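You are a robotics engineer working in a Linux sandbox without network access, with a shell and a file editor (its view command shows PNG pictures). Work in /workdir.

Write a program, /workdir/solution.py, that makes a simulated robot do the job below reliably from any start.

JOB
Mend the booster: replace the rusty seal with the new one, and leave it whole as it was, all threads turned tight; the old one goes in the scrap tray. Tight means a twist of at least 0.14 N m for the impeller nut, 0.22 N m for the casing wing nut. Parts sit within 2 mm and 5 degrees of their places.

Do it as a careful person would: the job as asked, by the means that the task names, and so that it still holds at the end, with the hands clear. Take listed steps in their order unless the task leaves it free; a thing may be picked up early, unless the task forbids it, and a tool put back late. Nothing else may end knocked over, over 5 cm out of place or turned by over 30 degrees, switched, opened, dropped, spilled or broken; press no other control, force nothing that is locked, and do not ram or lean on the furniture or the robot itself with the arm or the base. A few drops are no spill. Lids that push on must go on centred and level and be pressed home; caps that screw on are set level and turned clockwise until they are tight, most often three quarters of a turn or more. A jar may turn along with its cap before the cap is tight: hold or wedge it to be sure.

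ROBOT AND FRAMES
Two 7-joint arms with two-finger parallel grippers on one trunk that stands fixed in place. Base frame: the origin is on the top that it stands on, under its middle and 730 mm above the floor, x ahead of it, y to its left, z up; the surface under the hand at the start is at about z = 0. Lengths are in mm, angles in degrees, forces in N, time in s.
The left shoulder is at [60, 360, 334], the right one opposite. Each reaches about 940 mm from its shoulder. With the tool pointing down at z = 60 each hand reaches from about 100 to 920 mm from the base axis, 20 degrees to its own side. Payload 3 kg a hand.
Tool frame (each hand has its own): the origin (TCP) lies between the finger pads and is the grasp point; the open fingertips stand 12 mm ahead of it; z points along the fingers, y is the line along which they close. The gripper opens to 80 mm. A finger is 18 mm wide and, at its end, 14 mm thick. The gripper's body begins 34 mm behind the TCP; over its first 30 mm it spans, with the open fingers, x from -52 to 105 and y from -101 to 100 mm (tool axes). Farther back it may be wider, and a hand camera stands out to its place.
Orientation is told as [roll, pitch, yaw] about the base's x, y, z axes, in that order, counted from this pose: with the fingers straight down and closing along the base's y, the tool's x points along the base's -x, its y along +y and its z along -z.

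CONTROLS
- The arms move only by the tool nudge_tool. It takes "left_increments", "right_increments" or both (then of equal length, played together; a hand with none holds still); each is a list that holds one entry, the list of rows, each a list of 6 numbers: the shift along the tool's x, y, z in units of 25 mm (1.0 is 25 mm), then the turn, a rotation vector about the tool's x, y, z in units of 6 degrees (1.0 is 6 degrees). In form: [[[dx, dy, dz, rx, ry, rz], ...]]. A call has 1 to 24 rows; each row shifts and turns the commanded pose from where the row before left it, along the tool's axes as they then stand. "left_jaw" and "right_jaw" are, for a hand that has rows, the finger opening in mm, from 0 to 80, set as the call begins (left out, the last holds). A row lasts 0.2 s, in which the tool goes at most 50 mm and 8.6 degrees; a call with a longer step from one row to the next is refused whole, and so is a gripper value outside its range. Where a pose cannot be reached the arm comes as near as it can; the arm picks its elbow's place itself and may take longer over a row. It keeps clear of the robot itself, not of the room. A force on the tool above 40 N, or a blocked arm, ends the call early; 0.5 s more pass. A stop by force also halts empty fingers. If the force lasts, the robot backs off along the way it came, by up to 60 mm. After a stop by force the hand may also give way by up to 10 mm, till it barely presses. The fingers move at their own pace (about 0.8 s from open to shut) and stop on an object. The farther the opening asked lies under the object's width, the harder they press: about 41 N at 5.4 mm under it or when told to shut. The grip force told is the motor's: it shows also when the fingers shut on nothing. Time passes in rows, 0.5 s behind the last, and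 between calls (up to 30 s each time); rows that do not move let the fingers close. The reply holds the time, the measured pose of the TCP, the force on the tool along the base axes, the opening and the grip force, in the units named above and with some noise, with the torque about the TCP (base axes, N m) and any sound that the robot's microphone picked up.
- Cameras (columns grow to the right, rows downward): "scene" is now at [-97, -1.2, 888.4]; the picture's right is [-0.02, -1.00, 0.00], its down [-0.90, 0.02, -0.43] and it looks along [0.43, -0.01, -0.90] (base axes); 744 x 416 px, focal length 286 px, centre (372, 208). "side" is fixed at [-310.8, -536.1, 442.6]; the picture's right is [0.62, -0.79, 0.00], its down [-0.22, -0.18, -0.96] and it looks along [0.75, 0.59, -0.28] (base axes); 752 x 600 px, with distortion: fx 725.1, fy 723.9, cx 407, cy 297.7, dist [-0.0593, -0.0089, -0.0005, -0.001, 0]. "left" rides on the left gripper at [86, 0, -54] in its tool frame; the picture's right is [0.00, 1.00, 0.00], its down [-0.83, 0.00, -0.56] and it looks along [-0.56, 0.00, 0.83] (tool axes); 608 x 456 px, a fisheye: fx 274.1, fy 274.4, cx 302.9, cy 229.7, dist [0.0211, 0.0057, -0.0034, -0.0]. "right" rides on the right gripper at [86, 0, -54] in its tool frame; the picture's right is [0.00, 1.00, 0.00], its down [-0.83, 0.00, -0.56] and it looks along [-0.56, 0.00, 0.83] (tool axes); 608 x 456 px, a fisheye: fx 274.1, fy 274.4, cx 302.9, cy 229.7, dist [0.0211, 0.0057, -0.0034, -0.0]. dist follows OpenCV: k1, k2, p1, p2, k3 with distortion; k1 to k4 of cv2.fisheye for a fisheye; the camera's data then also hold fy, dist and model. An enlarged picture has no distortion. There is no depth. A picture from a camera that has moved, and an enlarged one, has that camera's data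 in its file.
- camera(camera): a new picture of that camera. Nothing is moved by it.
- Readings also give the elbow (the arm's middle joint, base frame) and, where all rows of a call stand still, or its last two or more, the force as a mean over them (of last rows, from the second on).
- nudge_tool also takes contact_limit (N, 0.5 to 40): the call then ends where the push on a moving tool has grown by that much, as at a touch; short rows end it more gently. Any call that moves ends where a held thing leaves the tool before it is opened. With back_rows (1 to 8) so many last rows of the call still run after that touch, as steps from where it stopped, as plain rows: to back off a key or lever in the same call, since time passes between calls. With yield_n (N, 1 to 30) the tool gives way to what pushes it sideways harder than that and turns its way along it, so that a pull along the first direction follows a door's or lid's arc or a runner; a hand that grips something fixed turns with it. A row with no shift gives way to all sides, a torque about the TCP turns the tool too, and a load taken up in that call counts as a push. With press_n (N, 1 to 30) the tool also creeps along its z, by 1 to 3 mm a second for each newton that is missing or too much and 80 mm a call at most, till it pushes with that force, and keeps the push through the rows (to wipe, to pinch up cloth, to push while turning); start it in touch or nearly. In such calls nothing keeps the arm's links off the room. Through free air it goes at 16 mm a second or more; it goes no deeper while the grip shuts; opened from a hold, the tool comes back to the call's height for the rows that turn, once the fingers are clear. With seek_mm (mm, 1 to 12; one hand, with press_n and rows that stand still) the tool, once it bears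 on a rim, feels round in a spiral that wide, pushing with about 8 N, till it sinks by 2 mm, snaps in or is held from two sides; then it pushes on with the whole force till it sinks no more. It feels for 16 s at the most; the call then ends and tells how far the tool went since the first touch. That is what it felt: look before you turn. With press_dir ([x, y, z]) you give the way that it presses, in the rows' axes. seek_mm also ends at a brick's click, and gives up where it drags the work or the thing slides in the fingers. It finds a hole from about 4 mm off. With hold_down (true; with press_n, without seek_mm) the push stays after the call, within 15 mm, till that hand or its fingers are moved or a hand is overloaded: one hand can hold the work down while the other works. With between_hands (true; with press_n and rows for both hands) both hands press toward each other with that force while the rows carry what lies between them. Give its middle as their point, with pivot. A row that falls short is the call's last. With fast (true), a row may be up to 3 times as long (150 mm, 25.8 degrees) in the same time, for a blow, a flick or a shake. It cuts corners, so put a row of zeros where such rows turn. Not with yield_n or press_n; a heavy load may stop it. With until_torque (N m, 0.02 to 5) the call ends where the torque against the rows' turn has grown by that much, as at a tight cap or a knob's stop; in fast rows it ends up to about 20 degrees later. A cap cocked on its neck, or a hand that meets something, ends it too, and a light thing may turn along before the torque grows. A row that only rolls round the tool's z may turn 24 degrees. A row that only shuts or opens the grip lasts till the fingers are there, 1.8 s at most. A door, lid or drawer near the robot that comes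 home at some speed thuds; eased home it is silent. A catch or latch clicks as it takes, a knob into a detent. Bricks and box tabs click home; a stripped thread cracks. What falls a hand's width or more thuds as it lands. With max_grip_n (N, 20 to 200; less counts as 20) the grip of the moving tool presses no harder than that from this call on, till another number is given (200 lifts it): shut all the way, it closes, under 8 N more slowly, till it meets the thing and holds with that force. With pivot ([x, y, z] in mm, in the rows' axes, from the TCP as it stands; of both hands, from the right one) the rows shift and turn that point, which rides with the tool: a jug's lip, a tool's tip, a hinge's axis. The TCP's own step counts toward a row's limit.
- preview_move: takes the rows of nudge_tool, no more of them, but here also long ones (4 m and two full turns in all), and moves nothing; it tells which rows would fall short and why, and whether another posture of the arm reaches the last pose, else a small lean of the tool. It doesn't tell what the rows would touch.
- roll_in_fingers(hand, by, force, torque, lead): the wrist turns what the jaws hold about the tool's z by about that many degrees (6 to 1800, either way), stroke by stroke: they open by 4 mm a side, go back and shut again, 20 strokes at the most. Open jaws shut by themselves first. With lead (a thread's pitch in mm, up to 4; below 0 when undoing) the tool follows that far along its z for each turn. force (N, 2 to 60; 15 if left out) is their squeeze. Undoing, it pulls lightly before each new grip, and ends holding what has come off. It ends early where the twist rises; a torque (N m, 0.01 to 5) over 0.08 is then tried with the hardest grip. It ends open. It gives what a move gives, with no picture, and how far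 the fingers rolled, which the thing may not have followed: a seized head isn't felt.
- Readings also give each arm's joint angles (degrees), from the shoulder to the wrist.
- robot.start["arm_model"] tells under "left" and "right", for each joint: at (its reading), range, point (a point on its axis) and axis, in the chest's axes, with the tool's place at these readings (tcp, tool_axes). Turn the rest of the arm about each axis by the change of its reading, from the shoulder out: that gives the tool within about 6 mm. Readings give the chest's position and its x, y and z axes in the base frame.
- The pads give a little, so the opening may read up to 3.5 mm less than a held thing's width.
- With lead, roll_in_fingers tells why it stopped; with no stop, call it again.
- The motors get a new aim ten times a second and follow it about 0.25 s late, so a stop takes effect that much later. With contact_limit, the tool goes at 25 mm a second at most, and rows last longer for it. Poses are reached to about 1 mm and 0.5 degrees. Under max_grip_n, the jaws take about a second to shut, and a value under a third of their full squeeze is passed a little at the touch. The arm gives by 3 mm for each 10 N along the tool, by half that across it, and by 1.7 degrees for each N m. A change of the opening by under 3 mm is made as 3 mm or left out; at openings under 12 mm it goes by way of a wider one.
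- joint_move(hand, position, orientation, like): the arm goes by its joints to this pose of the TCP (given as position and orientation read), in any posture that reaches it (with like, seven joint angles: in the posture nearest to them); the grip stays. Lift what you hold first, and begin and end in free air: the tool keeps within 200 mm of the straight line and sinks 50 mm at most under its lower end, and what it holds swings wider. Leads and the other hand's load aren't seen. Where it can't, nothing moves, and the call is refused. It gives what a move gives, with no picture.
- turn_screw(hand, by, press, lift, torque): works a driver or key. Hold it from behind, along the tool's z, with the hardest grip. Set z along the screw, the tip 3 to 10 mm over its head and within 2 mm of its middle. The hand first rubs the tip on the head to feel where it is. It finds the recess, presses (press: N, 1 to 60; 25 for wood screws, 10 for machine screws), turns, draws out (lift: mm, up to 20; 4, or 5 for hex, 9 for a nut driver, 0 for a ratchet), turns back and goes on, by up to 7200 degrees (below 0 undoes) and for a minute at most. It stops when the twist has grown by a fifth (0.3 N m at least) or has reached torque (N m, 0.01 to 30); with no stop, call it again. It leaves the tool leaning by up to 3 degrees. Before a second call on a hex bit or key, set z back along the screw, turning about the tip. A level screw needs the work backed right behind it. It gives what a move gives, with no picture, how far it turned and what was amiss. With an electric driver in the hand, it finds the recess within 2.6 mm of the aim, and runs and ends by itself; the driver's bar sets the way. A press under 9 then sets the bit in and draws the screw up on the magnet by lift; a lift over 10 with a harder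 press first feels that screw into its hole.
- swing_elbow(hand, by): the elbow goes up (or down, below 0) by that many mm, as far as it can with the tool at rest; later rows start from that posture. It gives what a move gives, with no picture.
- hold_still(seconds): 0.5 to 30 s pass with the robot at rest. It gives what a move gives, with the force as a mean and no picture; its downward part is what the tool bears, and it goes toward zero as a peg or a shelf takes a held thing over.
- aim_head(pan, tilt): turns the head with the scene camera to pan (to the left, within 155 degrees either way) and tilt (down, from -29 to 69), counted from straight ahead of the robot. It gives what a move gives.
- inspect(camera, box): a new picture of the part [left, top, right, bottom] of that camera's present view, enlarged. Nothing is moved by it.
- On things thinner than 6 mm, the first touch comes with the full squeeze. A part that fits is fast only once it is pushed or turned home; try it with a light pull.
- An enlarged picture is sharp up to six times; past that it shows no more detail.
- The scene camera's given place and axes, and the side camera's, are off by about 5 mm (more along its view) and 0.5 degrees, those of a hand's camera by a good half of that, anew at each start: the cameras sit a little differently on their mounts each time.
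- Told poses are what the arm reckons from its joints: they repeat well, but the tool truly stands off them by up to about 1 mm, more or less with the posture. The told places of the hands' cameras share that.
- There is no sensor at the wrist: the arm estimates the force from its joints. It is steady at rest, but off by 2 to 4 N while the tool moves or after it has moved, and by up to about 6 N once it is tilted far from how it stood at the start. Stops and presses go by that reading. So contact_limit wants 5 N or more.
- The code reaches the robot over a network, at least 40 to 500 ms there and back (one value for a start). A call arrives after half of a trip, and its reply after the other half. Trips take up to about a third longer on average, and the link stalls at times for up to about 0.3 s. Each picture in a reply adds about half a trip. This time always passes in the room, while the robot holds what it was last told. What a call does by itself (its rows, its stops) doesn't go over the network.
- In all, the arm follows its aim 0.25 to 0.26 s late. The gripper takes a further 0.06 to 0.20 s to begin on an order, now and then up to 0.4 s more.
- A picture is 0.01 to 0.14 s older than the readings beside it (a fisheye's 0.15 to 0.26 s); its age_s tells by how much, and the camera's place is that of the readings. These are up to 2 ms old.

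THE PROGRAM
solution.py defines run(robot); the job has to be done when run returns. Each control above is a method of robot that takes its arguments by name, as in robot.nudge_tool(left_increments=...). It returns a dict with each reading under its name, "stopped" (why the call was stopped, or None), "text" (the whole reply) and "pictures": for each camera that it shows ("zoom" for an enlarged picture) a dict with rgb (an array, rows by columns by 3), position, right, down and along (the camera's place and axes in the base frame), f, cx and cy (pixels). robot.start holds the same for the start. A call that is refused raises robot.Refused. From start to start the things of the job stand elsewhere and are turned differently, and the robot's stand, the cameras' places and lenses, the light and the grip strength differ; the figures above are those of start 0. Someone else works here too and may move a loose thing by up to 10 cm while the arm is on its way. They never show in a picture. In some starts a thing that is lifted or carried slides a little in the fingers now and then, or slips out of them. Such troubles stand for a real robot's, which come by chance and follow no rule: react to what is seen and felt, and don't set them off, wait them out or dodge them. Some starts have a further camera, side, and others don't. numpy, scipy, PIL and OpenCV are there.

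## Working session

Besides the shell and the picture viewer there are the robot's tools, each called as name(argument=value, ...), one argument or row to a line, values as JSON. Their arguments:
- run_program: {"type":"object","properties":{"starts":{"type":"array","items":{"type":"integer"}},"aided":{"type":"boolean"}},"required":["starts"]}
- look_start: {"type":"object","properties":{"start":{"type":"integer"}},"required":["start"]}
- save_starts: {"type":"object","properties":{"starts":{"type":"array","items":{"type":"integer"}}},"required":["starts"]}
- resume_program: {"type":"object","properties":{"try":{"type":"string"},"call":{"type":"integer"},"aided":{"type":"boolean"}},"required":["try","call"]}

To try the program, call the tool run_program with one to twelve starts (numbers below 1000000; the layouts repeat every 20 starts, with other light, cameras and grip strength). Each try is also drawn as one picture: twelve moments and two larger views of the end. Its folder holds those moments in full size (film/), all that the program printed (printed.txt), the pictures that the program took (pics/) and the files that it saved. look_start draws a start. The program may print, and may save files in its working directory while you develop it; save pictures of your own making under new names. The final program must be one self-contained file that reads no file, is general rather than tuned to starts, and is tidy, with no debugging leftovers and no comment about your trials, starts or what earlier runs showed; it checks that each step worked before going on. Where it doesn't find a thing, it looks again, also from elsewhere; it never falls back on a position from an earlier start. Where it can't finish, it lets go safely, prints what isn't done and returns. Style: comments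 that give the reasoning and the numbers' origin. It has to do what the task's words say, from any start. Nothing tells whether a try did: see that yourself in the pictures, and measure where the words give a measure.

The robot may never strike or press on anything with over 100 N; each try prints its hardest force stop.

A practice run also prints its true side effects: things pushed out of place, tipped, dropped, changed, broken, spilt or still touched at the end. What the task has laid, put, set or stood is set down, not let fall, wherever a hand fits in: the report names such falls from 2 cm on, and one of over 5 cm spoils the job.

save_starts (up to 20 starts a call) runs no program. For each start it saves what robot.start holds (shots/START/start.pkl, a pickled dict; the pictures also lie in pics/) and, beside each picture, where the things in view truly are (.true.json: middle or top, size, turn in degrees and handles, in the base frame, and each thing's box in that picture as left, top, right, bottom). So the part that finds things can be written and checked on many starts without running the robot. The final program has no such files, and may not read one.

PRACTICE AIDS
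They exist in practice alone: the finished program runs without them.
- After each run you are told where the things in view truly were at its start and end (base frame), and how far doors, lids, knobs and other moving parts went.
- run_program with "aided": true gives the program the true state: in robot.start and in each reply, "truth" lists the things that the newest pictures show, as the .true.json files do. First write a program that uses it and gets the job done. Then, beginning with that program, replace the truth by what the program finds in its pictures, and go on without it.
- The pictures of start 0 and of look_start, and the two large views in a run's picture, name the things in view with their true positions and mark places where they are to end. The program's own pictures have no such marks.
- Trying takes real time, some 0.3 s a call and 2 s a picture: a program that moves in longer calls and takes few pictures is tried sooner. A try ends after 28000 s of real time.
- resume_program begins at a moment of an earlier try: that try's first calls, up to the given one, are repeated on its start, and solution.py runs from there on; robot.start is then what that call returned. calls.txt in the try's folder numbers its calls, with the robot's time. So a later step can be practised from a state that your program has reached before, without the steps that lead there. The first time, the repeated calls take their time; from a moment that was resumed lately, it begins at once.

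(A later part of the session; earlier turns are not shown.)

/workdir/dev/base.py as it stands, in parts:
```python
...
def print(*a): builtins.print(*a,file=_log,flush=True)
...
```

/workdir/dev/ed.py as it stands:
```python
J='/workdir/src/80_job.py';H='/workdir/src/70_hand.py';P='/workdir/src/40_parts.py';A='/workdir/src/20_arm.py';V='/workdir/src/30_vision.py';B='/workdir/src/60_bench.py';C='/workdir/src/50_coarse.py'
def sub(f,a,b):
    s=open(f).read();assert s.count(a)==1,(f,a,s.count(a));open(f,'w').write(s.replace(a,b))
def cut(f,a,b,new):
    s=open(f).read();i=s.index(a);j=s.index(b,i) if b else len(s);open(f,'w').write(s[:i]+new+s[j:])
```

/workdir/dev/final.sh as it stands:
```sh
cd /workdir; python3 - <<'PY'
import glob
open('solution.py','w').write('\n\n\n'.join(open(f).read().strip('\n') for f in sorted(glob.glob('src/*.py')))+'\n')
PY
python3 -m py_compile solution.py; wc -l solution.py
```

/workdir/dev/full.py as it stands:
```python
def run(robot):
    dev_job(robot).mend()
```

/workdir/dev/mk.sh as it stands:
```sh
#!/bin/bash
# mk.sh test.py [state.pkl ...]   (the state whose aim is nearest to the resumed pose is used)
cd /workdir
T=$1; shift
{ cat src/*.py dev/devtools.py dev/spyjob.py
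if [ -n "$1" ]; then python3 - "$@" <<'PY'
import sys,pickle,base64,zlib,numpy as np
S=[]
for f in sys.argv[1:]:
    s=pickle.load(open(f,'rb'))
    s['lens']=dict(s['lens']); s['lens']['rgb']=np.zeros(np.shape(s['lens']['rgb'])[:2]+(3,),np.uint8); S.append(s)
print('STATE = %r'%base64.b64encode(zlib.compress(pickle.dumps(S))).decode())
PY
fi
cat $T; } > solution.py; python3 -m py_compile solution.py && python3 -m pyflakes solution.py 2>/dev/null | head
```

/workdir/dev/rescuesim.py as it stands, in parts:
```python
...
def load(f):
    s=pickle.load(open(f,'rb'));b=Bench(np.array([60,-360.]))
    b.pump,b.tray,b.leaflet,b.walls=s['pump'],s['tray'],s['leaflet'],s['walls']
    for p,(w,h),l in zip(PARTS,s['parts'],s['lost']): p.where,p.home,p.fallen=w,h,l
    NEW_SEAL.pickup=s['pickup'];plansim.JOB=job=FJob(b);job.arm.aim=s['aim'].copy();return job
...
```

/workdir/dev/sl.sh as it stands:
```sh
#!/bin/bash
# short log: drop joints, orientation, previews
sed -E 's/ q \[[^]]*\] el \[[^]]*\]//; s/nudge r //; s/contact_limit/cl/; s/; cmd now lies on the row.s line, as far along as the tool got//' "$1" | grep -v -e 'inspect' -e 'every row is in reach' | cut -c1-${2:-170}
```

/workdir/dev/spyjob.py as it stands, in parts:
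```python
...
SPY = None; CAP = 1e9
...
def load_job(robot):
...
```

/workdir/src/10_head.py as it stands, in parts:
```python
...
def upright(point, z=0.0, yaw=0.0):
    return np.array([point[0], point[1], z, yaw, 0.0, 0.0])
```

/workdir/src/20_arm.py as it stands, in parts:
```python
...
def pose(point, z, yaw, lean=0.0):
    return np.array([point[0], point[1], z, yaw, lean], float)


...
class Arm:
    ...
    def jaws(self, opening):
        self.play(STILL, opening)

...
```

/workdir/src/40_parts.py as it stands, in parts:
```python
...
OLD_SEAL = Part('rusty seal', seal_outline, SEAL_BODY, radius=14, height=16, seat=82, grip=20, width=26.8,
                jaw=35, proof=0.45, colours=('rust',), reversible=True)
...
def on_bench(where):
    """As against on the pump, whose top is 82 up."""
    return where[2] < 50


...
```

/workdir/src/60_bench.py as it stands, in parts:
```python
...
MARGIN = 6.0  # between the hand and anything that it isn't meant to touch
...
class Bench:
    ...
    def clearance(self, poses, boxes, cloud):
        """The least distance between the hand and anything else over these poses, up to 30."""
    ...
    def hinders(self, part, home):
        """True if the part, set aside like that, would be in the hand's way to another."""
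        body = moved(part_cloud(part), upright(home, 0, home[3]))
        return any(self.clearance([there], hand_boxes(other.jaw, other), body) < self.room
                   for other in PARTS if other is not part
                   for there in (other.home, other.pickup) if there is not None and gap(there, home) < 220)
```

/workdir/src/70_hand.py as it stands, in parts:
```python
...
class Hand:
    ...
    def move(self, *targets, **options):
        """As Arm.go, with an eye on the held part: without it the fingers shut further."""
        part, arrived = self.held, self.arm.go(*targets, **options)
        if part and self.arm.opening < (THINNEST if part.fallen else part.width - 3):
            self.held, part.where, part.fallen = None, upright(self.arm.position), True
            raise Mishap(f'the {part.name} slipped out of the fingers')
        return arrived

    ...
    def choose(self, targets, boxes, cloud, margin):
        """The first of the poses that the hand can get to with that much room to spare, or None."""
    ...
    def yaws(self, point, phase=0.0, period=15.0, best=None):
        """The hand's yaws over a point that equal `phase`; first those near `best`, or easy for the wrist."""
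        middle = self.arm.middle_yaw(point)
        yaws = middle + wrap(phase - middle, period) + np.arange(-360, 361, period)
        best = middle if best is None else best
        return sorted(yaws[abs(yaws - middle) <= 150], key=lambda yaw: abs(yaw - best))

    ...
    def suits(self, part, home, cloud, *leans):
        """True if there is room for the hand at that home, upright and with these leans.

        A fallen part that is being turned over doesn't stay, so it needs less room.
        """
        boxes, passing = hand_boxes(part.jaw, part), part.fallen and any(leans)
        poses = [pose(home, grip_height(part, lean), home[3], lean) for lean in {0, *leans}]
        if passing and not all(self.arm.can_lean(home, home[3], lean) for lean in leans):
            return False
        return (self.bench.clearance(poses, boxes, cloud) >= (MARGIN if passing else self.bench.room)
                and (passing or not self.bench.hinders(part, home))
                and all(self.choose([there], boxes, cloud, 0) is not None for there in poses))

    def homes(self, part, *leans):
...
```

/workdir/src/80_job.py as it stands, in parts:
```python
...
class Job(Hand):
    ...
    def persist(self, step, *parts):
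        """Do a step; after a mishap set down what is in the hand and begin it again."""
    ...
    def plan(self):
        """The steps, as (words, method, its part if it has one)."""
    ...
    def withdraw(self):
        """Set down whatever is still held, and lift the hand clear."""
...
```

```bash
cd /workdir && grep -nE "STEP|PRINT|HOLD" runs/052_start431/log.txt | cut -c1-220 | tail -30; echo; grep -nE "PRINT|stop" runs/052_start432/log.txt | grep -v "row's line" | cut -c1-260 | head -20; echo; grep -nE "PRINT|stop" runs/052_start435/log.txt | grep -v "row's line" | cut -c1-260 | head
```

```text
26:STEP share_bench new seal 25
42:STEP remove left wing nut 38
100:STEP remove right wing nut 93
161:STEP remove casing 151
193:STEP remove impeller nut 180
253:STEP remove impeller 237
284:STEP remove spacer 265
311:STEP scrap rusty seal 289
346:STEP install new seal 321
387:STEP install spacer 356
427:STEP install impeller 390
468:STEP install impeller nut 425
558:STEP install casing 509
600:STEP install right wing nut 545
631:HOLD right wing nut [347.84 190.08  19.55 -10.   -15.  ] 36.84 44.84 (0,)
686:HOLD right wing nut [ 346.07 -195.08   19.73   10.      0.  ] 36.85 48.85 (0,)
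732:HOLD right wing nut [ 344.97 -195.66   19.73   10.      0.  ] 36.85 48.85 (0,)
780:HOLD right wing nut [ 344.58 -194.6    19.73   10.      0.  ] 36.85 48.85 (0,)
828:HOLD right wing nut [ 345.58 -195.72   19.73   10.      0.  ] 36.85 48.85 (0,)
877:HOLD right wing nut [ 344.89 -194.53   19.73   10.      0.  ] 36.85 48.85 (0,)
925:HOLD right wing nut [ 344.57 -195.32   19.73   10.      0.  ] 36.85 48.85 (0,)
955:PRINT Stopped: the right wing nut couldn't be stood upright.
957:PRINT Not done: put on the right wing nut, put on the left wing nut, tighten the right wing nut, tighten the left wing nut, check the scrap tray.

322:  #301 t539 nudge r 10 contact_limit=6 [330.6, -180.4, 15.3] [-0.2, 0.5, 20.0] F [-0.7, 1.2, -0.3] Mz -0.01 op 21.0 g 26.3 q [31, 18, -2, 164, -21, -2, 29] el [212, -274, 610]  9: the force on the tool passed its limit at 40 N (the readings are from after 
418:PRINT Trying again: the arm was stopped on its way (out of reach).
987:PRINT The booster is mended.

688:PRINT Trying again: the left wing nut slipped out of the fingers.
1655:  #1618 t869 nudge r 17 contact_limit=30.0 [305.0, 39.8, 110.3] [0.0, 0.3, 90.3] F [-0.1, -2.4, 6.4] Mz 0.09 op 16.0 g 0.5 q [29, 13, 28, 143, -14, 26, -22] el [164, -258, 626]  14: the force on the tool passed its limit at 40 N (the readings are from aft
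1900:PRINT Trying again: the right wing nut slipped out of the fingers.
2182:PRINT The booster is mended.
```

```bash
cd /workdir && sed -n 316,326p runs/052_start432/log.txt | cut -c1-420; echo; sed -n 408,424p runs/052_start432/log.txt | cut -c1-520; echo; sed -n 1645,1660p runs/052_start435/log.txt | cut -c1-420
```

```text
  #295 t530 nudge r 11  [331.5, -180.0, 165.3] [-0.2, 0.4, 20.4] F [-0.1, 1.0, 0.7] Mz -0.04 op 21.0 g 26.1 q [22, -20, 14, 169, 9, 32, 7] el [20, -354, 658]  
  #296 t530 swing r 0 hand=right by=200 [331.4, -179.7, 165.2] [-0.2, 0.4, 20.4] F [-0.1, 1.0, 0.7] Mz -0.05 op 21.0 g 26.1 q [22, -20, 14, 169, 9, 32, 7] el [21, -354, 658]  right hand out of reach, approached as far as the arm can: row 1
  #297 t532 nudge r 4  [331.7, -179.7, 124.4] [-0.2, 0.4, 20.1] F [-0.8, -0.8, 0.3] Mz 0.08 op 21.0 g 26.0 q [20, -11, 15, 169, 7, 22, 8] el [70, -333, 659]  
  #298 t533 nudge r 4  [331.1, -179.5, 82.5] [-0.2, 0.4, 20.0] F [-1.3, 0.8, 1.6] Mz 0.05 op 21.0 g 25.8 q [18, 0, 16, 169, 0, 12, 14] el [128, -314, 650]  
  #299 t535 nudge r 4  [331.6, -179.9, 41.0] [-0.2, 0.4, 20.0] F [0.4, -0.7, 2.2] Mz 0.12 op 21.0 g 26.2 q [24, 11, 5, 166, -19, 3, 27] el [187, -297, 628]  
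  #300 t537 nudge r 7 contact_limit=8 [330.8, -180.6, 21.6] [-0.2, 0.4, 20.0] F [-0.9, 0.1, 1.1] Mz 0.1 op 21.0 g 25.6 q [29, 16, -1, 165, -21, -1, 29] el [207, -280, 615]  
  #301 t539 nudge r 10 contact_limit=6 [330.6, -180.4, 15.3] [-0.2, 0.5, 20.0] F [-0.7, 1.2, -0.3] Mz -0.01 op 21.0 g 26.3 q [31, 18, -2, 164, -21, -2, 29] el [212, -274, 610]  9: the force on the tool passed its limit at 40 N (the readings are from after the stop); cmd is now the measured one 
  #302 t540 nudge r 1 jaw=34.0 [330.8, -180.3, 15.2] [-0.2, 0.4, 20.0] F [-0.8, 1.4, -0.2] Mz -0.02 op 34.0 g 0.0 q [31, 18, -2, 164, -21, -2, 29] el [212, -274, 610]  
  #303 t541 nudge r 3  [331.0, -179.8, 45.1] [-0.2, 0.4, 20.0] F [-0.7, -1.2, 0.1] Mz -0.09 op 34.0 g 0.2 q [22, 10, 7, 166, -18, 4, 26] el [182, -300, 631]  
STEP scrap rusty seal 303
  #304 t543 nudge r 6  [331.6, -181.2, 215.2] [0.3, 0.2, 20.0] F [-0.5, -0.1, 0.7] Mz -0.16 op 34.0 g 0.0 q [16, -31, 20, 166, 15, 44, 2] el [-39, -358, 645]  

  #379 inspect right
FIT fit5 new seal [157.75 104.89   0.     0.     0.     0.  ] share 0.96 guess [-0.1  0.2  0.   0.   0.   0. ] true [158. 105.   0.  44.   0.   0.]
  #380 preview every row is in reach
  #381 preview every row is in reach
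  #382 preview every row is in reach
  #383 preview every row is in reach
  #384 preview every row is in reach
  #385 preview every row is in reach
  #386 preview every row is in reach
  #387 t608 nudge r 10  [105.3, 127.8, 215.4] [-0.3, -0.2, 37.0] F [-1.2, 2.2, 1.5] Mz -0.07 op 42.2 g 0.1 q [67, 0, 18, 138, 0, 42, 48] el [67, -278, 650]  right hand out of reach, approached as far as the arm can: row 5 (row 5: the arm would meet the other arm; short by 0.0 mm and 6.0 degrees)
PRINT Trying again: the arm was stopped on its way (out of reach).
  #388 preview right hand would fall short: row 1, 3, 5, 6, 8, 9, 11, 12, 14, 16, 17, 19, 21, 22 (row 1: the arm would meet the other arm; short by 7.0 mm and 4.0 degrees; another posture of the arm reaches the last pose)
  #389 preview every row is in reach
  #390 preview right hand would fall short: row 1, 3, 5, 6, 8, 9, 11, 12, 14, 16, 17, 19, 21, 22 (row 1: the arm would meet the other arm; short by 7.0 mm and 4.0 degrees; another posture of the arm reaches the last pose)
  #391 preview every row is in reach
  #392 t610 nudge r 8  [157.8, 105.1, 214.6] [0.2, 0.3, -0.1] F [-0.5, 1.7, 1.0] Mz 0.05 op 42.2 g 0.1 q [62, -2, 16, 141, 2, 42, 77] el [71, -291, 653]  
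  #393 inspect right

FIT held new seal [303.3   39.32 143.8  -64.88   0.     0.  ] share 0.00 guess [0. 0. 0. 0. 0. 0.] true [303.  39. 144. 113.   0.   0.]
SLIDE False
  #1610 t846 nudge r 2  [303.8, 39.8, 153.0] [-0.1, -0.2, 90.3] F [0.1, -2.2, 0.3] Mz 0.09 op 26.9 g 41.4 q [28, 5, 31, 144, -5, 32, -28] el [129, -277, 642]  
  #1611 t848 nudge r 2  [305.0, 39.8, 153.0] [-0.1, -0.2, 90.3] F [-0.2, -1.9, 0.5] Mz 0.05 op 26.9 g 42.4 q [27, 5, 30, 144, -5, 32, -28] el [130, -277, 642]  
  #1612 t852 nudge r 24 contact_limit=7 [305.1, 40.4, 130.9] [-0.1, -0.2, 90.3] F [-0.2, -1.7, 1.6] Mz 0.09 op 26.9 g 41.3 q [28, 9, 29, 144, -9, 29, -25] el [148, -267, 635]  18: TOUCH; cmd now lies on the row's line, as far along as the tool got 
  #1613 t856 nudge r 20 contact_limit=28.0 [305.3, 41.2, 110.2] [-0.2, -0.3, 90.4] F [-3.1, -4.6, 18.5] Mz 0.06 op 26.9 g 42.3 q [29, 13, 27, 143, -13, 26, -22] el [164, -258, 626]  
  #1614 t858 nudge r 1 jaw=42.0 [305.1, 41.1, 110.0] [-0.1, -0.2, 90.3] F [0.2, -1.3, 0.6] Mz 0.08 op 41.7 g 0.1 q [29, 13, 27, 143, -13, 26, -22] el [164, -258, 626]  
  #1615 t859 nudge r 2  [304.9, 39.9, 132.6] [-0.1, -0.3, 90.3] F [0.0, -1.6, -1.3] Mz 0.05 op 41.7 g 0.0 q [28, 9, 30, 144, -9, 29, -26] el [146, -269, 636]  
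  #1616 t860 nudge r 3 jaw=16.0 [304.9, 40.1, 133.0] [-0.1, 0.3, 90.3] F [-0.4, -1.2, -0.9] Mz 0.08 op 15.7 g 0.0 q [28, 9, 30, 143, -9, 30, -25] el [146, -268, 635]  
  #1617 t865 nudge r 24 contact_limit=30.0 [305.1, 39.6, 120.3] [-0.2, 0.3, 90.3] F [-0.3, -7.2, 18.5] Mz 0.07 op 16.0 g 0.1 q [29, 11, 28, 143, -12, 28, -23] el [157, -263, 630]  
  #1618 t869 nudge r 17 contact_limit=30.0 [305.0, 39.8, 110.3] [0.0, 0.3, 90.3] F [-0.1, -2.4, 6.4] Mz 0.09 op 16.0 g 0.5 q [29, 13, 28, 143, -14, 26, -22] el [164, -258, 626]  14: the force on the tool passed its limit at 40 N (the readings are from after the stop); cmd is now the measured one 
  #1619 t870 nudge r 3  [304.7, 39.7, 132.5] [-0.1, 0.3, 90.3] F [-0.5, -2.6, -0.7] Mz -0.06 op 15.7 g 0.0 q [28, 9, 30, 143, -9, 29, -25] el [147, -268, 635]  
  #1620 t871 swing r 0 hand=right by=200 [304.7, 39.9, 132.4] [-0.1, 0.3, 90.3] F [-0.5, -2.5, -0.6] Mz -0.05 op 15.7 g 0.0 q [28, 9, 30, 143, -9, 29, -25] el [147, -268, 635]  right hand out of reach, approached as far as the arm can: row 1
  #1621 t872 nudge r 4  [304.5, 39.7, 215.6] [-0.1, 0.3, 90.3] F [-0.7, -1.1, -1.0] Mz -0.02 op 15.7 g 0.2 q [27, -4, 32, 142, 3, 42, -34] el [84, -299, 654]  
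  #1622 preview every row is in reach
  #1623 t873 nudge r 2 jaw=42.0 [304.8, 39.8, 215.7] [-0.1, -0.3, 89.9] F [-0.8, -1.1, -0.9] Mz -0.04 op 41.7 g 0.1 q [27, -4, 32, 142, 3, 41, -34] el [83, -300, 654]  
```

```bash
cd /workdir && bash dev/sl.sh runs/052_start431/log.txt 200 | awk '/STEP install right wing/{f=1} f' | grep -E "FIT|HOLD|BARE|FALLEN|preview" | head -30; grep HOMES runs/052_start431/log.txt | cut -c1-900; cat dev/plansim.py
```

```text
FIT fit15 right wing nut [ 404.51  208.52    0.   -104.16    0.      0.  ] share 0.81 guess [-0.4 -1.1  0.  -4.2  0.   0. ] true [ 405.  210.    0. -104.    0.    0.]
FIT fit4 right wing nut [402.61 207.01   0.   -90.7    0.     0.  ] share 0.01 guess [-1.9 -1.5  0.  13.5  0.   0. ] true [ 348.  191.    0. -103.    0.    0.]
FIT fit15 right wing nut [407.44 197.57   0.   -89.3    0.     0.  ] share 0.12 guess [  2.9 -11.    0.   14.9   0.    0. ] true [ 348.  191.    0. -103.    0.    0.]
FIT fit110 right wing nut [ 346.5   190.56    0.   -103.86    0.      0.  ] share 0.69 guess [-58.  -18.    0.    0.3   0.    0. ] true [ 348.  191.    0. -103.    0.    0.]
FIT fit5 right wing nut [ 346.5   190.32    0.   -104.82    0.      0.  ] share 0.79 guess [ 0.  -0.2  0.  -1.   0.   0. ] true [ 348.  191.    0. -103.    0.    0.]
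HOLD right wing nut [347.84 190.08  19.55 -10.   -15.  ] 36.84 44.84 (0,)
BARE [ 345.  -195.    14.5   10.     0. ] True
FIT fallen right wing nut [ 347.17 -195.21    2.9    97.76   -1.28   -1.13] share 0.63 guess [ 1.9 -0.3 -7.1 97.8 -1.3 -1.1] true [ 348. -195.    0.  -83.    0.    0.]
FALLEN middle [ 346.98 -194.99   12.65] tilt 1.71
FIT fit4 right wing nut [ 346.11 -195.08    0.    -83.13    0.      0.  ] share 0.88 guess [ -1.1   0.1   0.  -83.1   0.    0. ] true [ 348. -195.    0.  -83.    0.    0.]
HOLD right wing nut [ 346.07 -195.08   19.73   10.      0.  ] 36.85 48.85 (0,)
FIT fallen right wing nut [ 345.46 -195.58    2.16   96.82    0.32    1.31] share 0.63 guess [ 1.  -0.2 -7.8 96.8  0.3  1.3] true [ 346. -195.    0.  -83.    0.    0.]
FALLEN middle [ 345.68 -195.63   11.91] tilt 1.35
FIT fit4 right wing nut [ 345.01 -195.65    0.    -83.17    0.      0.  ] share 0.87 guess [ -0.4  -0.1   0.  -83.2   0.    0. ] true [ 346. -195.    0.  -83.    0.    0.]
HOLD right wing nut [ 344.97 -195.66   19.73   10.      0.  ] 36.85 48.85 (0,)
FIT fallen right wing nut [ 344.98 -194.28    1.93   96.61    1.63    0.04] share 0.63 guess [ 0.1  1.  -8.1 96.6  1.6  0. ] true [ 346. -194.    0.  -83.    0.    0.]
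FALLEN middle [ 344.99 -194.56   11.68] tilt 1.63
FIT fit4 right wing nut [ 344.62 -194.6     0.    -83.15    0.      0.  ] share 0.83 guess [ -0.4  -0.3   0.  -83.2   0.    0. ] true [ 346. -194.    0.  -83.    0.    0.]
HOLD right wing nut [ 344.58 -194.6    19.73   10.      0.  ] 36.85 48.85 (0,)
FIT fallen right wing nut [ 346.75 -196.06    2.75   97.7    -1.47   -1.78] share 0.67 guess [ 1.2 -0.9 -7.3 97.7 -1.5 -1.8] true [ 347. -196.    0.  -83.    0.    0.]
FALLEN middle [ 346.45 -195.82   12.49] tilt 2.3
FIT fit4 right wing nut [ 345.62 -195.71    0.    -82.89    0.      0.  ] share 0.87 guess [ -1.1   0.4   0.  -82.9   0.    0. ] true [ 347. -196.    0.  -83.    0.    0.]
HOLD right wing nut [ 345.58 -195.72   19.73   10.      0.  ] 36.85 48.85 (0,)
FIT fallen right wing nut [ 345.74 -194.78    1.92   97.73   -1.48   -1.23] share 0.63 guess [ 0.9 -0.2 -8.1 97.7 -1.5 -1.2] true [ 346. -194.    0.  -82.    0.    0.]
FALLEN middle [ 345.53 -194.53   11.67] tilt 1.92
FIT fit4 right wing nut [ 344.93 -194.53    0.    -82.87    0.      0.  ] share 0.82 guess [ -0.8   0.3   0.  -82.9   0.    0. ] true [ 346. -194.    0.  -82.    0.    0.]
HOLD right wing nut [ 344.89 -194.53   19.73   10.      0.  ] 36.85 48.85 (0,)
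FIT fallen right wing nut [ 344.81 -195.33    2.39   98.98   -0.6     3.29] share 0.60 guess [-0.3 -0.1 -7.6 99.  -0.6  3.3] true [ 346. -195.    0.  -82.    0.    0.]
FALLEN middle [ 345.37 -195.23   12.12] tilt 3.34
FIT fit4 right wing nut [ 344.61 -195.32    0.    -82.85    0.      0.  ] share 0.85 guess [ -0.2   0.    0.  -82.8   0.    0. ] true [ 346. -195.    0.  -82.    0.    0.]
HOMES ('left wing nut', array([315. , 210. ,  14.5, 110. ,   0. ])) ('right wing nut', array([405. , 210. ,  14.5,  80. ,   0. ])) ('casing', array([ 405., -420.,   62.,   20.,    0.])) ('impeller nut', array([195. , 150. ,  14.5, 180. ,   0. ])) ('impeller', array([165. ,  75. ,  14.5, 120. ,   0. ])) ('spacer', array([ 345., -195.,   14.,   10.,    0.])) ('rusty seal', array([256.36087129, -84.98789606,  24.        ,  98.        ,   0.        ])) ('new seal', None) [137.84  -3.78  15.   125.     0.  ]
import sys,time; sys.path.insert(0,'/workdir/dev')
from lay import *
OWN=np.array([[60,360,z,101] for z in range(0,420,30)]+[[60,360,333,118]]+[[0,0,z,35] for z in range(0,120,20)],float)
class FArm(Arm):
    def __init__(s): s.shoulder=np.array([60,-360.]); s.opening=80; s.n=0; s.stop=''
    def can_reach(s,*targets):
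        poses=between(s.aim,targets,10,3)
        if min(map(s.span,poses))<min(FOLDED,s.span(s.aim)-1): return False
        if max(map(s.span,poses))>785: return False
        s.n+=1
        if any(abs(p[3]-s.middle_yaw(p))>162 for p in poses): return False
        return JOB.bench.clearance(poses[::2]+poses[-1:],hand_boxes(80)[2:],OWN)>0
    position=property(lambda s: s.aim[:3].copy())
    def untwist(s): pass
    def raise_elbow(s): pass
    def trim(s,g): pass
    def go(s,*t,jaw=None,**o):
        s.aim=t[-1].copy(); s.top=max([getattr(s,'top',0)]+[p[2] for p in t])
        if jaw is not None: s.opening=jaw
        return True
class FJob(Job):
    def __init__(s,b): s.arm=FArm(); s.bench=b; s.held=None; s.arm.aim=pose(b.pump,215,90); s.camera=type('C',(),{'offset':np.array([86,0,-54.]),'mount':{'along':np.array([-.56,0,.83])}})
    def is_bare(s,*a): return True
    def find(s,p): s.hover(p.where)
def carry(job,part,target):
    job.held=part; job.arm.opening=part.width; part.where=None; job.travel(backed(target,25)); job.arm.aim=target.copy(); job.held=None
def fetch(job,part,out):
    job.hover(part.where); t=job.choose_grip(part,job.bench.cloud(part))
    if t is None: raise Trouble("no grip "+part.name)
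    c=job.bench.clearance([t],hand_boxes(part.jaw),job.bench.cloud(part))
    if t[4] or c<10: out.append('%s lean%d c%.0f'%(part.name,t[4],c))
    if t[4]:
        if len(out)>9: raise Trouble('loop')
        job.reserve(part,t[4]); job.travel(backed(t,50),jaw=part.jaw); job.arm.aim=t.copy()
        h=part.home.copy(); h[4]=t[4]; h[2]=t[2]; carry(job,part,h); 
        c=job.bench.clearance([h],hand_boxes(part.jaw),job.bench.cloud(part)); out.append('repark c%.0f'%c)
        part.where=upright(part.home,0,part.home[3]); return fetch(job,part,out)
    job.travel(backed(t,50),jaw=part.jaw); job.arm.aim=t.copy()
    carry(job,part,pose(job.bench.seat(part),140+part.grip,job.work_yaw(part))); part.where=job.bench.seat(part); part.home=part.pickup=None
SIDE=os.environ.get('SIDE')
def sim(s,rng=None):
    global JOB
    b=layout(s)
    if rng is not None:
        b.leaflet[:2]+=rng.normal(0,4,2); b.leaflet[3]+=rng.normal(0,1)
    JOB=job=FJob(b); out=[]; t0=time.time()
    try:
        job.hover(b.tray); job.share_bench(NEW_SEAL)
        out.append(' '.join('%d,%d'%tuple(p.home[:2]) for p in STACK))
        for part in STACK:
            job.reserve(part); job.travel(pose(job.bench.seat(part),180,job.work_yaw(part)),jaw=part.jaw)
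            job.arm.aim[3]=job.arm.middle_yaw(job.bench.seat(part))+90 if part.pitch else job.arm.aim[3]
            carry(job,part,part.home); part.where=upright(part.home,0,part.home[3]+(rng.uniform(-29,29) if rng is not None and part.side else 0))
        part=OLD_SEAL; job.travel(pose(job.bench.seat(part),170,90),jaw=35); job.held=part; part.where=None; job.arm.opening=27; job.hold=np.array([0,0,20,0,0.])
        job.hover(b.tray); t=job.choose_tray_pose(part,b.cloud())
        if t is None: raise Trouble('tray')
        if t[4]: out.append('tray lean %d'%t[4])
        carry(job,part,t); part.where=upright(t,4); job.hover(b.tray)
        if SIDE:
            for part in (NEW_SEAL,HEX_NUT):
                part.fallen=True; old=part.home; part.home=None
                out.append(part.name[:9]+':'+','.join('%d'%len(list(itertools.islice(job.homes(part,l),3))) for l in (-55,-45,-30,30,15)))
                part.fallen=False; part.home=old
        for part in [NEW_SEAL]+STACK[::-1]: fetch(job,part,out)
    except Trouble as e: out.append('FAIL %s'%e)
    print(s,'prev',job.arm.n,'top',int(job.arm.top),'%.0fs'%(time.time()-t0),' | '.join(out),flush=True)
if __name__=='__main__':
    seed=int(sys.argv[1])
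    for s in map(int,sys.argv[2:]): sim(s,np.random.default_rng(seed*100+s) if seed else None)
```

```bash
cd /workdir && cat dev/rm.sh dev/roommap.py dev/lay.py; nproc
```

```text
export OMP_NUM_THREADS=1; cd /workdir; A=""; B=""; i=0; for n in "$@"; do if [ $((i%2)) = 0 ]; then A="$A $n"; else B="$B $n"; fi; i=$((i+1)); done
(python3 dev/roommap.py $A > /tmp/a.txt 2>&1 &  python3 dev/roommap.py $B > /tmp/b.txt 2>&1; wait); cat /tmp/a.txt /tmp/b.txt | sort -n > /tmp/room.txt; grep "FAIL\|Err" /tmp/room.txt; wc -l < /tmp/room.txt
# how often can a part that has bounced / rolled somewhere be taken?   roommap.py A B  (sample numbers)
import sys,pickle; sys.path.insert(0,'/workdir/dev')
import plansim
from plansim import *
def true_block(b,p,r):
    """'' if free, else the thing that the part would be inside"""
    q=p[:2]-b.pump[:2]
    if abs(q[0])<62+r and abs(q[1])<70+r: return 'pump'
    q=(np.append(p[:2]-b.tray[:2],0)@spin(b.tray[3]))
    if abs(q[0])<54.5+r and abs(q[1])<44.5+r: return 'tray'
    q=(np.append(p[:2]-b.leaflet[:2],0)@spin(b.leaflet[3]))
    if -r*0.6<q[0]<193+r and abs(q[1])<210+r: return 'leaflet'
    if gap(p,(0,0))<40+r: return 'post'
    if min(gap(p,(60,360)),gap(p,(60,-360)))<110+r: return 'base'
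    for o in PARTS:
        if o.where is not None and o.where[2]<50 and gap(o.where,p)<min(o.radius,42)+r: return 'part'
    return ''
PLAN={}
def case(n):
    r=np.random.default_rng(n); s=n%20; b=layout(s); plansim.JOB=job=FJob(b)
    f='/tmp/plan_%d.pkl'%s
    if not os.path.exists(f):
        job.hover(b.tray); job.share_bench(NEW_SEAL); pickle.dump([(p.home,p.pickup) for p in PARTS],open(f,'wb'))
    for p,(h,u) in zip(PARTS,pickle.load(open(f,'rb'))): p.home,p.pickup,p.fallen=h,u,False
    if n>=10000:
        order=[NEW_SEAL]+STACK[::-1]; k=r.choice([0,0,0,1,2,3,4,5,6]); part=order[k]
        for p in order[max(k,1):]: p.where=upright(p.home,0,p.home[3])
        for p in order[:k]: p.where=b.seat(p); p.home=p.pickup=None
        OLD_SEAL.where=upright(b.tray,4); src=part.where; part.where=None
        while True:
            p=src[:3]+spin(r.uniform(0,360))[:,0]*r.uniform(50,100)
            if not true_block(b,p,min(part.radius,55)+10): break
        part.where=upright(p,0,src[3]+r.uniform(-20,20)); job.arm.aim=pose(b.pump,215,90)
        return job,part,p,0,'moved'
    part=[LEFT_NUT,RIGHT_NUT,HEX_NUT,SPACER,OLD_SEAL,NEW_SEAL,HEX_NUT,SPACER][r.integers(8)]
    for p in PARTS[:PARTS.index(part)]:
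        if p.home is not None: p.where=upright(p.home,0,p.home[3])
    end=part.where if part is NEW_SEAL else part.home
    src=b.seat(part)[:3]; t=r.choice([0,1,r.uniform()]); p=np.append(src[:2]+(end[:2]-src[:2])*t,0); part.where=None
    d=spin(r.uniform(0,360))[:,0]; rad=min(part.radius,14)
    while true_block(b,p,rad): p=p+d*2
    why=''
    for i in range(int(r.uniform(10,170)/2)):
        why=true_block(b,p+d*2,rad)
        if why:
            back=p-d*r.exponential(20)
            if not true_block(b,back,rad): p=back
            break
        p=p+d*2
    tilt=r.choice([0,117,180],p=[.3,.5,.2]) if part.side else r.choice([0,90],p=[.6,.4])
    ax=attitude([0,0,0,0,*spin(h:=r.uniform(0,360))[:2,0]*tilt])@spin(h)
    part.where=lying(p+[0,0,30]-ax[:,2]*part.height/2,ax)
    part.where[2]-=placed(np.concatenate(part.body)[:,0],part.where)[:,2].min()
    job.arm.aim=pose(b.pump,215,90)
    return job,part,p,tilt,why
def attempt(job,part,tilt):
    t=job.choose_grip(part,job.bench.cloud(part)) if tilt==0 else None
    if t is not None:
        if t[4]:
            try: job.reserve(part,t[4])
            except Trouble: return 'FAIL no home for lean %d'%t[4]
        return 'grip lean %d'%t[4]
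    part.fallen,part.home=True,None
    try: x=job.choose_rescue(part); return 'rescue lean %d'%x[0][4]
    except Trouble as e: return 'FAIL'
if __name__=='__main__':
    for n in map(int,sys.argv[1:]):
        job,part,p,tilt,why=case(n); t=time.time(); b=job.bench
        res=attempt(job,part,tilt)
        print(n,res,part.name,'tilt',tilt,why,'rel',np.round(p[:2]-b.pump[:2]),'leaf',np.round((np.append(p[:2]-b.leaflet[:2],0)@spin(b.leaflet[3]))[:2]),'tray %.0f'%gap(p,b.tray),'span %.0f'%gap(p,b.shoulder),'%.0fs'%(time.time()-t),flush=True)
import sys; sys.path.insert(0,'/workdir/dev')
from off import *
def layout(s):
    d=T0(s); b=Bench(np.array([60,-360.]))
    c=d['impeller nut']['centre'] if 'impeller nut' in d else np.array(d['blue booster casing']['centre'])+[11.5,0,0]
    b.pump=upright(c); t=d['scrap tray']; b.tray=upright(t['top'],0,t['yaw'])
    l=d['booster pump leaflet']; y=l['yaw']+90; b.leaflet=upright(np.array(l['centre'])-spin(y)@[96.5,0,0],0,y)
    b.walls=b.pump[:2]+[440,600]
    NEW_SEAL.where=upright(d['new seal']['centre'])
    for p in STACK+[OLD_SEAL]: p.where=upright(b.pump[:3]+[0,p.side,0],p.seat,0)
    return b
_layout=layout
def layout(s):
    if s<20: return _layout(s)
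    r=np.random.default_rng(s); b=_layout(int(r.integers(20)))
    y=r.uniform(-15,15); b.leaflet=upright(b.pump[:3]+[r.uniform(200,295),r.uniform(-130,95),0]-spin(y)@[96.5,0,0],0,y)
    if gap(b.tray,b.pump)<190: b.tray[3]=r.uniform(0,180)
    L=moved(leaflet_cloud(),b.leaflet); d=lambda c,p:(np.linalg.norm(c[:,:2]-p[:2],axis=1)-c[:,3]).min()
    if d(L,b.tray)<60 or d(L,b.pump)<75: return layout(s+100000)
    while True:
        p=b.pump[:3]+spin(r.uniform(0,360))@[r.choice([108,144,214,182,276,131,137,151,166,130,182,172,155,128,149,223,142,155,164,150]),0,0]
        if d(b.cloud(NEW_SEAL),p)>32 and gap(p,b.tray)>70 and p[0]>80 and p[1]-b.pump[1]>-130 and d(L,p)>35: break
    NEW_SEAL.where=upright(p); return b
2
```

```bash
cd /workdir && python3 - <<'E'
import sys; sys.path.insert(0,'dev')
from ed import *
sub(H,"""            self.held, part.where, part.fallen = None, upright(self.arm.position), True
""","""            self.held, part.where, part.fallen = None, upright(self.arm.position), True
            self.arm.jaws(part.jaw)  # they may have shut on the shaft
""")
sub(H,"""        A fallen part that is being turned over doesn't stay, so it needs less room.
        \"\"\"
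""","""        A fallen part that is being turned over doesn't stay, so it needs less room. A wing nut is
        turned over about the line of its wings, and then has to be taken at right angles to that.
        \"\"\"
""")
sub(H,"""        return (self.bench.clearance(poses, boxes, cloud) >= (MARGIN if passing else self.bench.room)
                and (passing or not self.bench.hinders(part, home))
                and all(self.choose([there], boxes, cloud, 0) is not None for there in poses))
""","""        needs = [[there] for there in poses]
        if part.fallen and part.side:
            needs.append([pose(home, part.grip, yaw) for yaw in self.yaws(home, home[3] + 90, 180)])
        return (self.bench.clearance(poses, boxes, cloud) >= (MARGIN if passing else self.bench.room)
                and (passing or not self.bench.hinders(part, home))
                and all(self.choose(either, boxes, cloud, 0) is not None for either in needs))
""")
E
cat dev/off.py | head -20; cp /tmp/room.txt /tmp/room_before.txt 2>/dev/null; wc -l /tmp/room_before.txt; grep -c "wing" /tmp/room_before.txt; head -3 /tmp/room_before.txt; tail -1 /tmp/room_before.txt
```

```text
# offline helpers
import sys,json,glob,os,math,numpy as np,cv2
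src=''.join(open(f).read() for f in sorted(glob.glob('/workdir/src/*.py')))
exec(compile(src,'src','exec'),globals())
np.set_printoptions(suppress=True,linewidth=200,precision=2)
def loadpic(f):
    d=json.load(open(f[:-4]+'.json'));d['rgb']=cv2.imread(f)[:,:,::-1].copy();return d
def runpics(run):
    meta=json.load(open(f'/workdir/runs/{run}/pics.json'))
    fs=[f for f in sorted(glob.glob(f'/workdir/runs/{run}/pics/*.png'),key=lambda f:int(os.path.basename(f).split('_')[0])) if not os.path.basename(f).startswith('000')]
    assert len(fs)>=len(meta),(len(fs),len(meta))
    for m,f in zip(meta,fs[len(fs)-len(meta):]):
        m['file']=f
    return meta
def pic(m):
    d=dict(m['pic']);d['rgb']=cv2.imread(m['file'])[:,:,::-1].copy();return d
def tru(m,name): return [t for t in (m['truth'] or []) if name in t['name']]
def draw(view,strokes,half=None,out=600,weights=None):
    mid,n=view.outline(strokes)
    c=(mid.min(0)+mid.max(0))/2;half=half or (mid.max(0)-mid.min(0)).max()*0.62
200 /tmp/room_before.txt
41
10000 grip lean 0 new seal tilt 0 moved rel [-46. 142.] leaf [-199.   92.] tray 288 span 578 0s
10001 grip lean 24 impeller tilt 0 moved rel [-171.  -99.] leaf [-334. -184.] tray 182 span 262 1s
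10002 grip lean 0 left wing nut tilt 0 moved rel [-125.   37.] leaf [-294.  194.] tray 260 span 454 0s
10199 grip lean 12 spacer tilt 0 moved rel [ 311. -263.] leaf [ 184. -318.] tray 300 span 573 2s
```

```bash
cd /workdir && cat > dev/t44.py <<'E'
def run(robot):
    job = load_job(robot)
    steps = job.plan()
    first = 'scrap the rusty seal' if not on_bench(OLD_SEAL.where) else 'put on the right wing nut'
    steps = steps[[s[0] for s in steps].index(first):]
    try:
        for s in steps[:STEPS]: job.persist(*s[1:]); print('DONE', s[0], SPY.n)
    except Trouble as e: print('TROUBLE', e)
    job.withdraw()
STEPS = 1
E
bash dev/mk.sh dev/t44.py runs/052_start426/state_scrap_rusty_seal.pkl runs/052_start428/state_scrap_rusty_seal.pkl runs/052_start431/state_install_right_wing_nut.pkl; grep -n "STEP scrap" runs/052_start42[68]/log.txt; sed -n 1,3p runs/052_start426/calls.txt; sed -n 329,331p runs/052_start426/calls.txt; sed -n 545,548p runs/052_start431/calls.txt
```

```text
runs/052_start426/log.txt:358:STEP scrap rusty seal 329
runs/052_start428/log.txt:315:STEP scrap rusty seal 293
1 3.8 s nudge_tool
2 5.7 s nudge_tool
3 6.8 s aim_head
329 593.7 s nudge_tool
330 594.6 s swing_elbow
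331 596.4 s nudge_tool
545 978.3 s inspect
546 978.7 s preview_move
547 979.9 s nudge_tool
548 980.9 s swing_elbow
```

resume_program(
  try="052_start426",
  call=329,
  aided=true,
)

```text
start 426: the program ran to its end; ended at 634 s after 35 calls; force stops 0; side effects: none; picture: runs/053_start426/film.png
truly, at the start (base frame, mm): new seal middle [276.0, 75.0, 8.0], turned 51.0 degrees; blue booster casing middle [293.0, -60.0, 116.0], turned -90.0 degrees; impeller nut middle [305.0, -60.0, 125.0], turned -90.0 degrees; casing wing nut middle [305.0, -2.0, 137.0], turned -90.0 degrees; casing wing nut middle [305.0, -118.0, 137.0], turned -90.0 degrees; scrap tray top [188.0, -80.0, 4.0], turned 82.0 degrees; booster pump leaflet middle [596.0, 4.0, 133.0], turned -90.0 degrees
truly, at the end (base frame, mm): new seal middle [276.0, 75.0, 8.0], turned 51.0 degrees; white seal spacer middle [510.0, -315.0, 5.0], turned -160.0 degrees; closed pump impeller middle [465.0, -360.0, 6.0], turned -100.0 degrees; blue booster casing middle [398.0, -263.0, 34.0], turned -40.0 degrees; impeller nut middle [390.0, -375.0, 7.0], turned -100.0 degrees; casing wing nut middle [450.0, 15.0, 10.0], turned 152.0 degrees; casing wing nut middle [450.0, -150.0, 10.0], turned -151.0 degrees; rusty seal middle [189.0, -80.0, 12.0], turned -131.0 degrees; scrap tray top [188.0, -80.0, 4.0], turned 82.0 degrees; scrap tray middle [188.0, -80.0, 13.0], turned 82.0 degrees
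DONE scrap the rusty seal 34
```

resume_program(
  try="052_start428",
  call=293,
  aided=true,
)

```text
start 428: the program ran to its end; ended at 575 s after 36 calls; force stops 0; side effects: none; picture: runs/054_start428/film.png
truly, at the start (base frame, mm): new seal middle [146.0, -10.0, 8.0], turned 149.0 degrees; blue booster casing middle [294.0, 40.0, 116.0], turned -90.0 degrees; impeller nut middle [305.0, 40.0, 125.0], turned -90.0 degrees; casing wing nut middle [305.0, 98.0, 137.0], turned -90.0 degrees; casing wing nut middle [305.0, -18.0, 137.0], turned -90.0 degrees; scrap tray top [327.0, -103.0, 4.0], turned 70.0 degrees; booster pump leaflet middle [584.0, 97.0, 133.0], turned -83.0 degrees
truly, at the end (base frame, mm): new seal middle [146.0, -10.0, 8.0], turned 149.0 degrees; white seal spacer middle [435.0, -120.0, 5.0], turned -130.0 degrees; closed pump impeller middle [211.0, -75.0, 6.0], turned -150.0 degrees; blue booster casing middle [415.0, -265.0, 34.0], turned -30.0 degrees; impeller nut middle [540.0, -211.0, 7.0], turned -80.0 degrees; casing wing nut middle [391.0, -358.0, 10.0], turned -158.0 degrees; casing wing nut middle [436.0, -60.0, 10.0], turned -174.0 degrees; rusty seal middle [327.0, -102.0, 12.0], turned -94.0 degrees; scrap tray top [327.0, -103.0, 4.0], turned 70.0 degrees; scrap tray middle [327.0, -103.0, 13.0], turned 70.0 degrees; booster pump leaflet middle [584.0, 97.0, 133.0], turned -83.0 degrees
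DONE scrap the rusty seal 35
```

resume_program(
  try="052_start431",
  call=545,
  aided=true,
)

```text
start 431: the program ran to its end; ended at 1320 s after 259 calls; force stops 0; side effects: none; picture: runs/055_start431/film.png
truly, at the start (base frame, mm): new seal middle [138.0, -4.0, 8.0], turned 173.0 degrees; blue booster casing middle [293.0, 40.0, 116.0], turned -90.0 degrees; impeller nut middle [305.0, 40.0, 125.0], turned -90.0 degrees; casing wing nut middle [305.0, 98.0, 137.0], turned -90.0 degrees; casing wing nut middle [305.0, -18.0, 137.0], turned -90.0 degrees; scrap tray top [256.0, -85.0, 4.0], turned -173.0 degrees; booster pump leaflet middle [503.0, -89.0, 133.0], turned -92.0 degrees
truly, at the end (base frame, mm): new seal middle [305.0, 40.0, 90.0], turned 137.0 degrees; blue booster casing middle [294.0, 39.0, 117.0], turned -90.0 degrees; impeller nut middle [305.0, 40.0, 125.0], turned 83.0 degrees; casing wing nut middle [315.0, 211.0, 10.0], turned -87.0 degrees; casing wing nut middle [305.0, -18.0, 136.0], turned -126.0 degrees; rusty seal middle [256.0, -85.0, 12.0], turned -84.0 degrees; scrap tray top [256.0, -85.0, 4.0], turned -173.0 degrees; booster pump leaflet middle [503.0, -89.0, 133.0], turned -92.0 degrees; scrap tray middle [256.0, -85.0, 13.0], turned -173.0 degrees
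salvage right wing nut tilt 0 lean -15 (0,) 66
DONE put on the right wing nut 258
```

```bash
cd /workdir && bash dev/sl.sh runs/052_start426/log.txt 230 | grep -E "#33[6-9]|#34[0-2]"; bash dev/sl.sh runs/052_start428/log.txt 230 | grep -E "#30[0-5]"; cat > dev/t45.py <<'E'
def run(robot):
    job = load_job(robot)
    part = OLD_SEAL
    part.where, part.fallen = upright(job.arm.position), True
    job.arm.jaws(part.jaw)
    try: job.persist(job.scrap, part); print('DONE', SPY.n)
    except Trouble as e: print('TROUBLE', e)
    job.withdraw()
E
python3 - <<'E'
import pickle,numpy as np
for s,y in ((426,-60),(428,40)):
    d=pickle.load(open(f'/workdir/runs/052_start{s}/state_scrap_rusty_seal.pkl','rb')); d['aim']=np.array([305,y,120,90,0.]); pickle.dump(d,open(f'/tmp/s{s}.pkl','wb'))
E
bash dev/mk.sh dev/t45.py /tmp/s426.pkl /tmp/s428.pkl
```

```text
  #336 t603 6  [305.0, -60.1, 118.0] [0.0, 0.0, 89.9] F [-0.1, -1.5, -0.9] Mz 0.03 op 34.0 g 0.1  
  #337 t604 2  [305.1, -60.0, 118.2] [0.0, 0.0, 89.9] F [-0.1, -1.5, -1.0] Mz 0.02 op 34.0 g 0.0  
  #338 t606 6 cl=8 [305.2, -59.9, 101.9] [0.0, 0.0, 89.9] F [0.1, -1.0, -1.5] Mz 0.04 op 34.0 g 0.3  
  #339 t607 1 jaw=0.0 [305.1, -59.9, 102.0] [0.0, 0.0, 89.9] F [-0.6, -1.2, -1.3] Mz 0.04 op 27.1 g 31.9  
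  #340 t610 14  [305.0, -60.7, 132.0] [0.0, 0.0, 89.9] F [0.0, -3.0, -1.5] Mz -0.24 op 7.3 g 32.6  12: the force on the tool passed its limit at 52 N (the readings are from after the stop); cmd is now the measured one 
  #341 t610 4  [305.0, -60.7, 132.0] [0.0, 0.0, 89.9] F [1.6, -1.5, -2.1] Mz -0.27 op 7.3 g 32.6  2: the force on the tool passed its limit at 51 N (the readings are from after the stop); cmd is now the measured one 
  #342 t611 4  [305.0, -60.7, 132.0] [0.0, 0.0, 89.9] F [1.0, -1.5, -1.0] Mz -0.18 op 7.3 g 31.8  2: the force on the tool passed its limit at 51 N (the readings are from after the stop); cmd is now the measured one 
  #300 t546 6  [304.3, 40.0, 118.3] [0.2, 0.2, 90.2] F [0.5, 0.5, 0.1] Mz -0.27 op 34.0 g 0.1  
  #301 t548 6 cl=8 [304.3, 39.8, 101.8] [0.2, 0.3, 90.1] F [0.7, -1.1, 0.3] Mz -0.18 op 34.0 g 0.0  
  #302 t549 1 jaw=0.0 [304.4, 39.8, 101.9] [0.1, 0.2, 90.1] F [1.1, -1.1, 0.7] Mz -0.2 op 27.0 g 33.7  
  #303 t551 14  [304.7, 40.9, 131.0] [0.0, 0.1, 90.2] F [-0.3, -0.6, -0.5] Mz -0.42 op 7.3 g 33.9  9: the held thing left the tool; cmd is now the measured one 
  #304 t552 4  [304.7, 40.9, 131.0] [0.0, 0.1, 90.2] F [-0.3, -0.4, 0.1] Mz -0.5 op 7.3 g 34.3  2: the force on the tool passed its limit at 48 N (the readings are from after the stop); cmd is now the measured one 
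  #305 t553 4  [304.6, 40.9, 131.0] [0.0, 0.1, 90.2] F [-0.6, -0.7, -0.1] Mz -0.41 op 7.3 g 34.0  2: the force on the tool passed its limit at 49 N (the readings are from after the stop); cmd is now the measured one 
```

resume_program(
  try="052_start426",
  call=340,
  aided=true,
)

```text
start 426: the program ran to its end; ended at 719 s after 89 calls; force stops 1, the hardest at 52 N; side effects: none; picture: runs/056_start426/film.png
truly, at the start (base frame, mm): new seal middle [276.0, 75.0, 8.0], turned 51.0 degrees; blue booster casing middle [293.0, -60.0, 116.0], turned -90.0 degrees; impeller nut middle [305.0, -60.0, 125.0], turned -90.0 degrees; casing wing nut middle [305.0, -2.0, 137.0], turned -90.0 degrees; casing wing nut middle [305.0, -118.0, 137.0], turned -90.0 degrees; scrap tray top [188.0, -80.0, 4.0], turned 82.0 degrees; booster pump leaflet middle [596.0, 4.0, 133.0], turned -90.0 degrees
truly, at the end (base frame, mm): new seal middle [276.0, 75.0, 8.0], turned 51.0 degrees; white seal spacer middle [510.0, -315.0, 5.0], turned -160.0 degrees; closed pump impeller middle [465.0, -360.0, 6.0], turned -100.0 degrees; blue booster casing middle [398.0, -263.0, 34.0], turned -40.0 degrees; impeller nut middle [390.0, -375.0, 7.0], turned -100.0 degrees; casing wing nut middle [450.0, 15.0, 10.0], turned 152.0 degrees; casing wing nut middle [450.0, -150.0, 10.0], turned -151.0 degrees; rusty seal middle [189.0, -80.0, 12.0], turned 149.0 degrees; scrap tray top [188.0, -80.0, 4.0], turned 82.0 degrees; scrap tray middle [188.0, -80.0, 13.0], turned 82.0 degrees
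salvage rusty seal tilt 8 lean 0 (0,) 15
DONE 88
```

resume_program(
  try="052_start428",
  call=303,
  aided=true,
)

```text
start 428: the program ran to its end; ended at 584 s after 33 calls; force stops 0; side effects: none; picture: runs/057_start428/film.png
truly, at the start (base frame, mm): new seal middle [146.0, -10.0, 8.0], turned 149.0 degrees; blue booster casing middle [294.0, 40.0, 116.0], turned -90.0 degrees; impeller nut middle [305.0, 40.0, 125.0], turned -90.0 degrees; casing wing nut middle [305.0, 98.0, 137.0], turned -90.0 degrees; casing wing nut middle [305.0, -18.0, 137.0], turned -90.0 degrees; scrap tray top [327.0, -103.0, 4.0], turned 70.0 degrees; booster pump leaflet middle [584.0, 97.0, 133.0], turned -83.0 degrees
truly, at the end (base frame, mm): new seal middle [146.0, -10.0, 8.0], turned 149.0 degrees; white seal spacer middle [435.0, -120.0, 5.0], turned -130.0 degrees; closed pump impeller middle [211.0, -75.0, 6.0], turned -150.0 degrees; blue booster casing middle [415.0, -265.0, 34.0], turned -30.0 degrees; impeller nut middle [540.0, -211.0, 7.0], turned -80.0 degrees; casing wing nut middle [391.0, -358.0, 10.0], turned -158.0 degrees; casing wing nut middle [436.0, -60.0, 10.0], turned -174.0 degrees; rusty seal middle [327.0, -103.0, 12.0], turned -98.0 degrees; scrap tray top [327.0, -103.0, 4.0], turned 70.0 degrees; scrap tray middle [327.0, -103.0, 13.0], turned 70.0 degrees; booster pump leaflet middle [584.0, 97.0, 133.0], turned -83.0 degrees
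DONE 32
```

```bash
cd /workdir; bash dev/final.sh && python3 dev/lint.py; cp -r src dev/bak/src_v10; bash dev/mk.sh dev/full.py
```

```text
1932 solution.py
```

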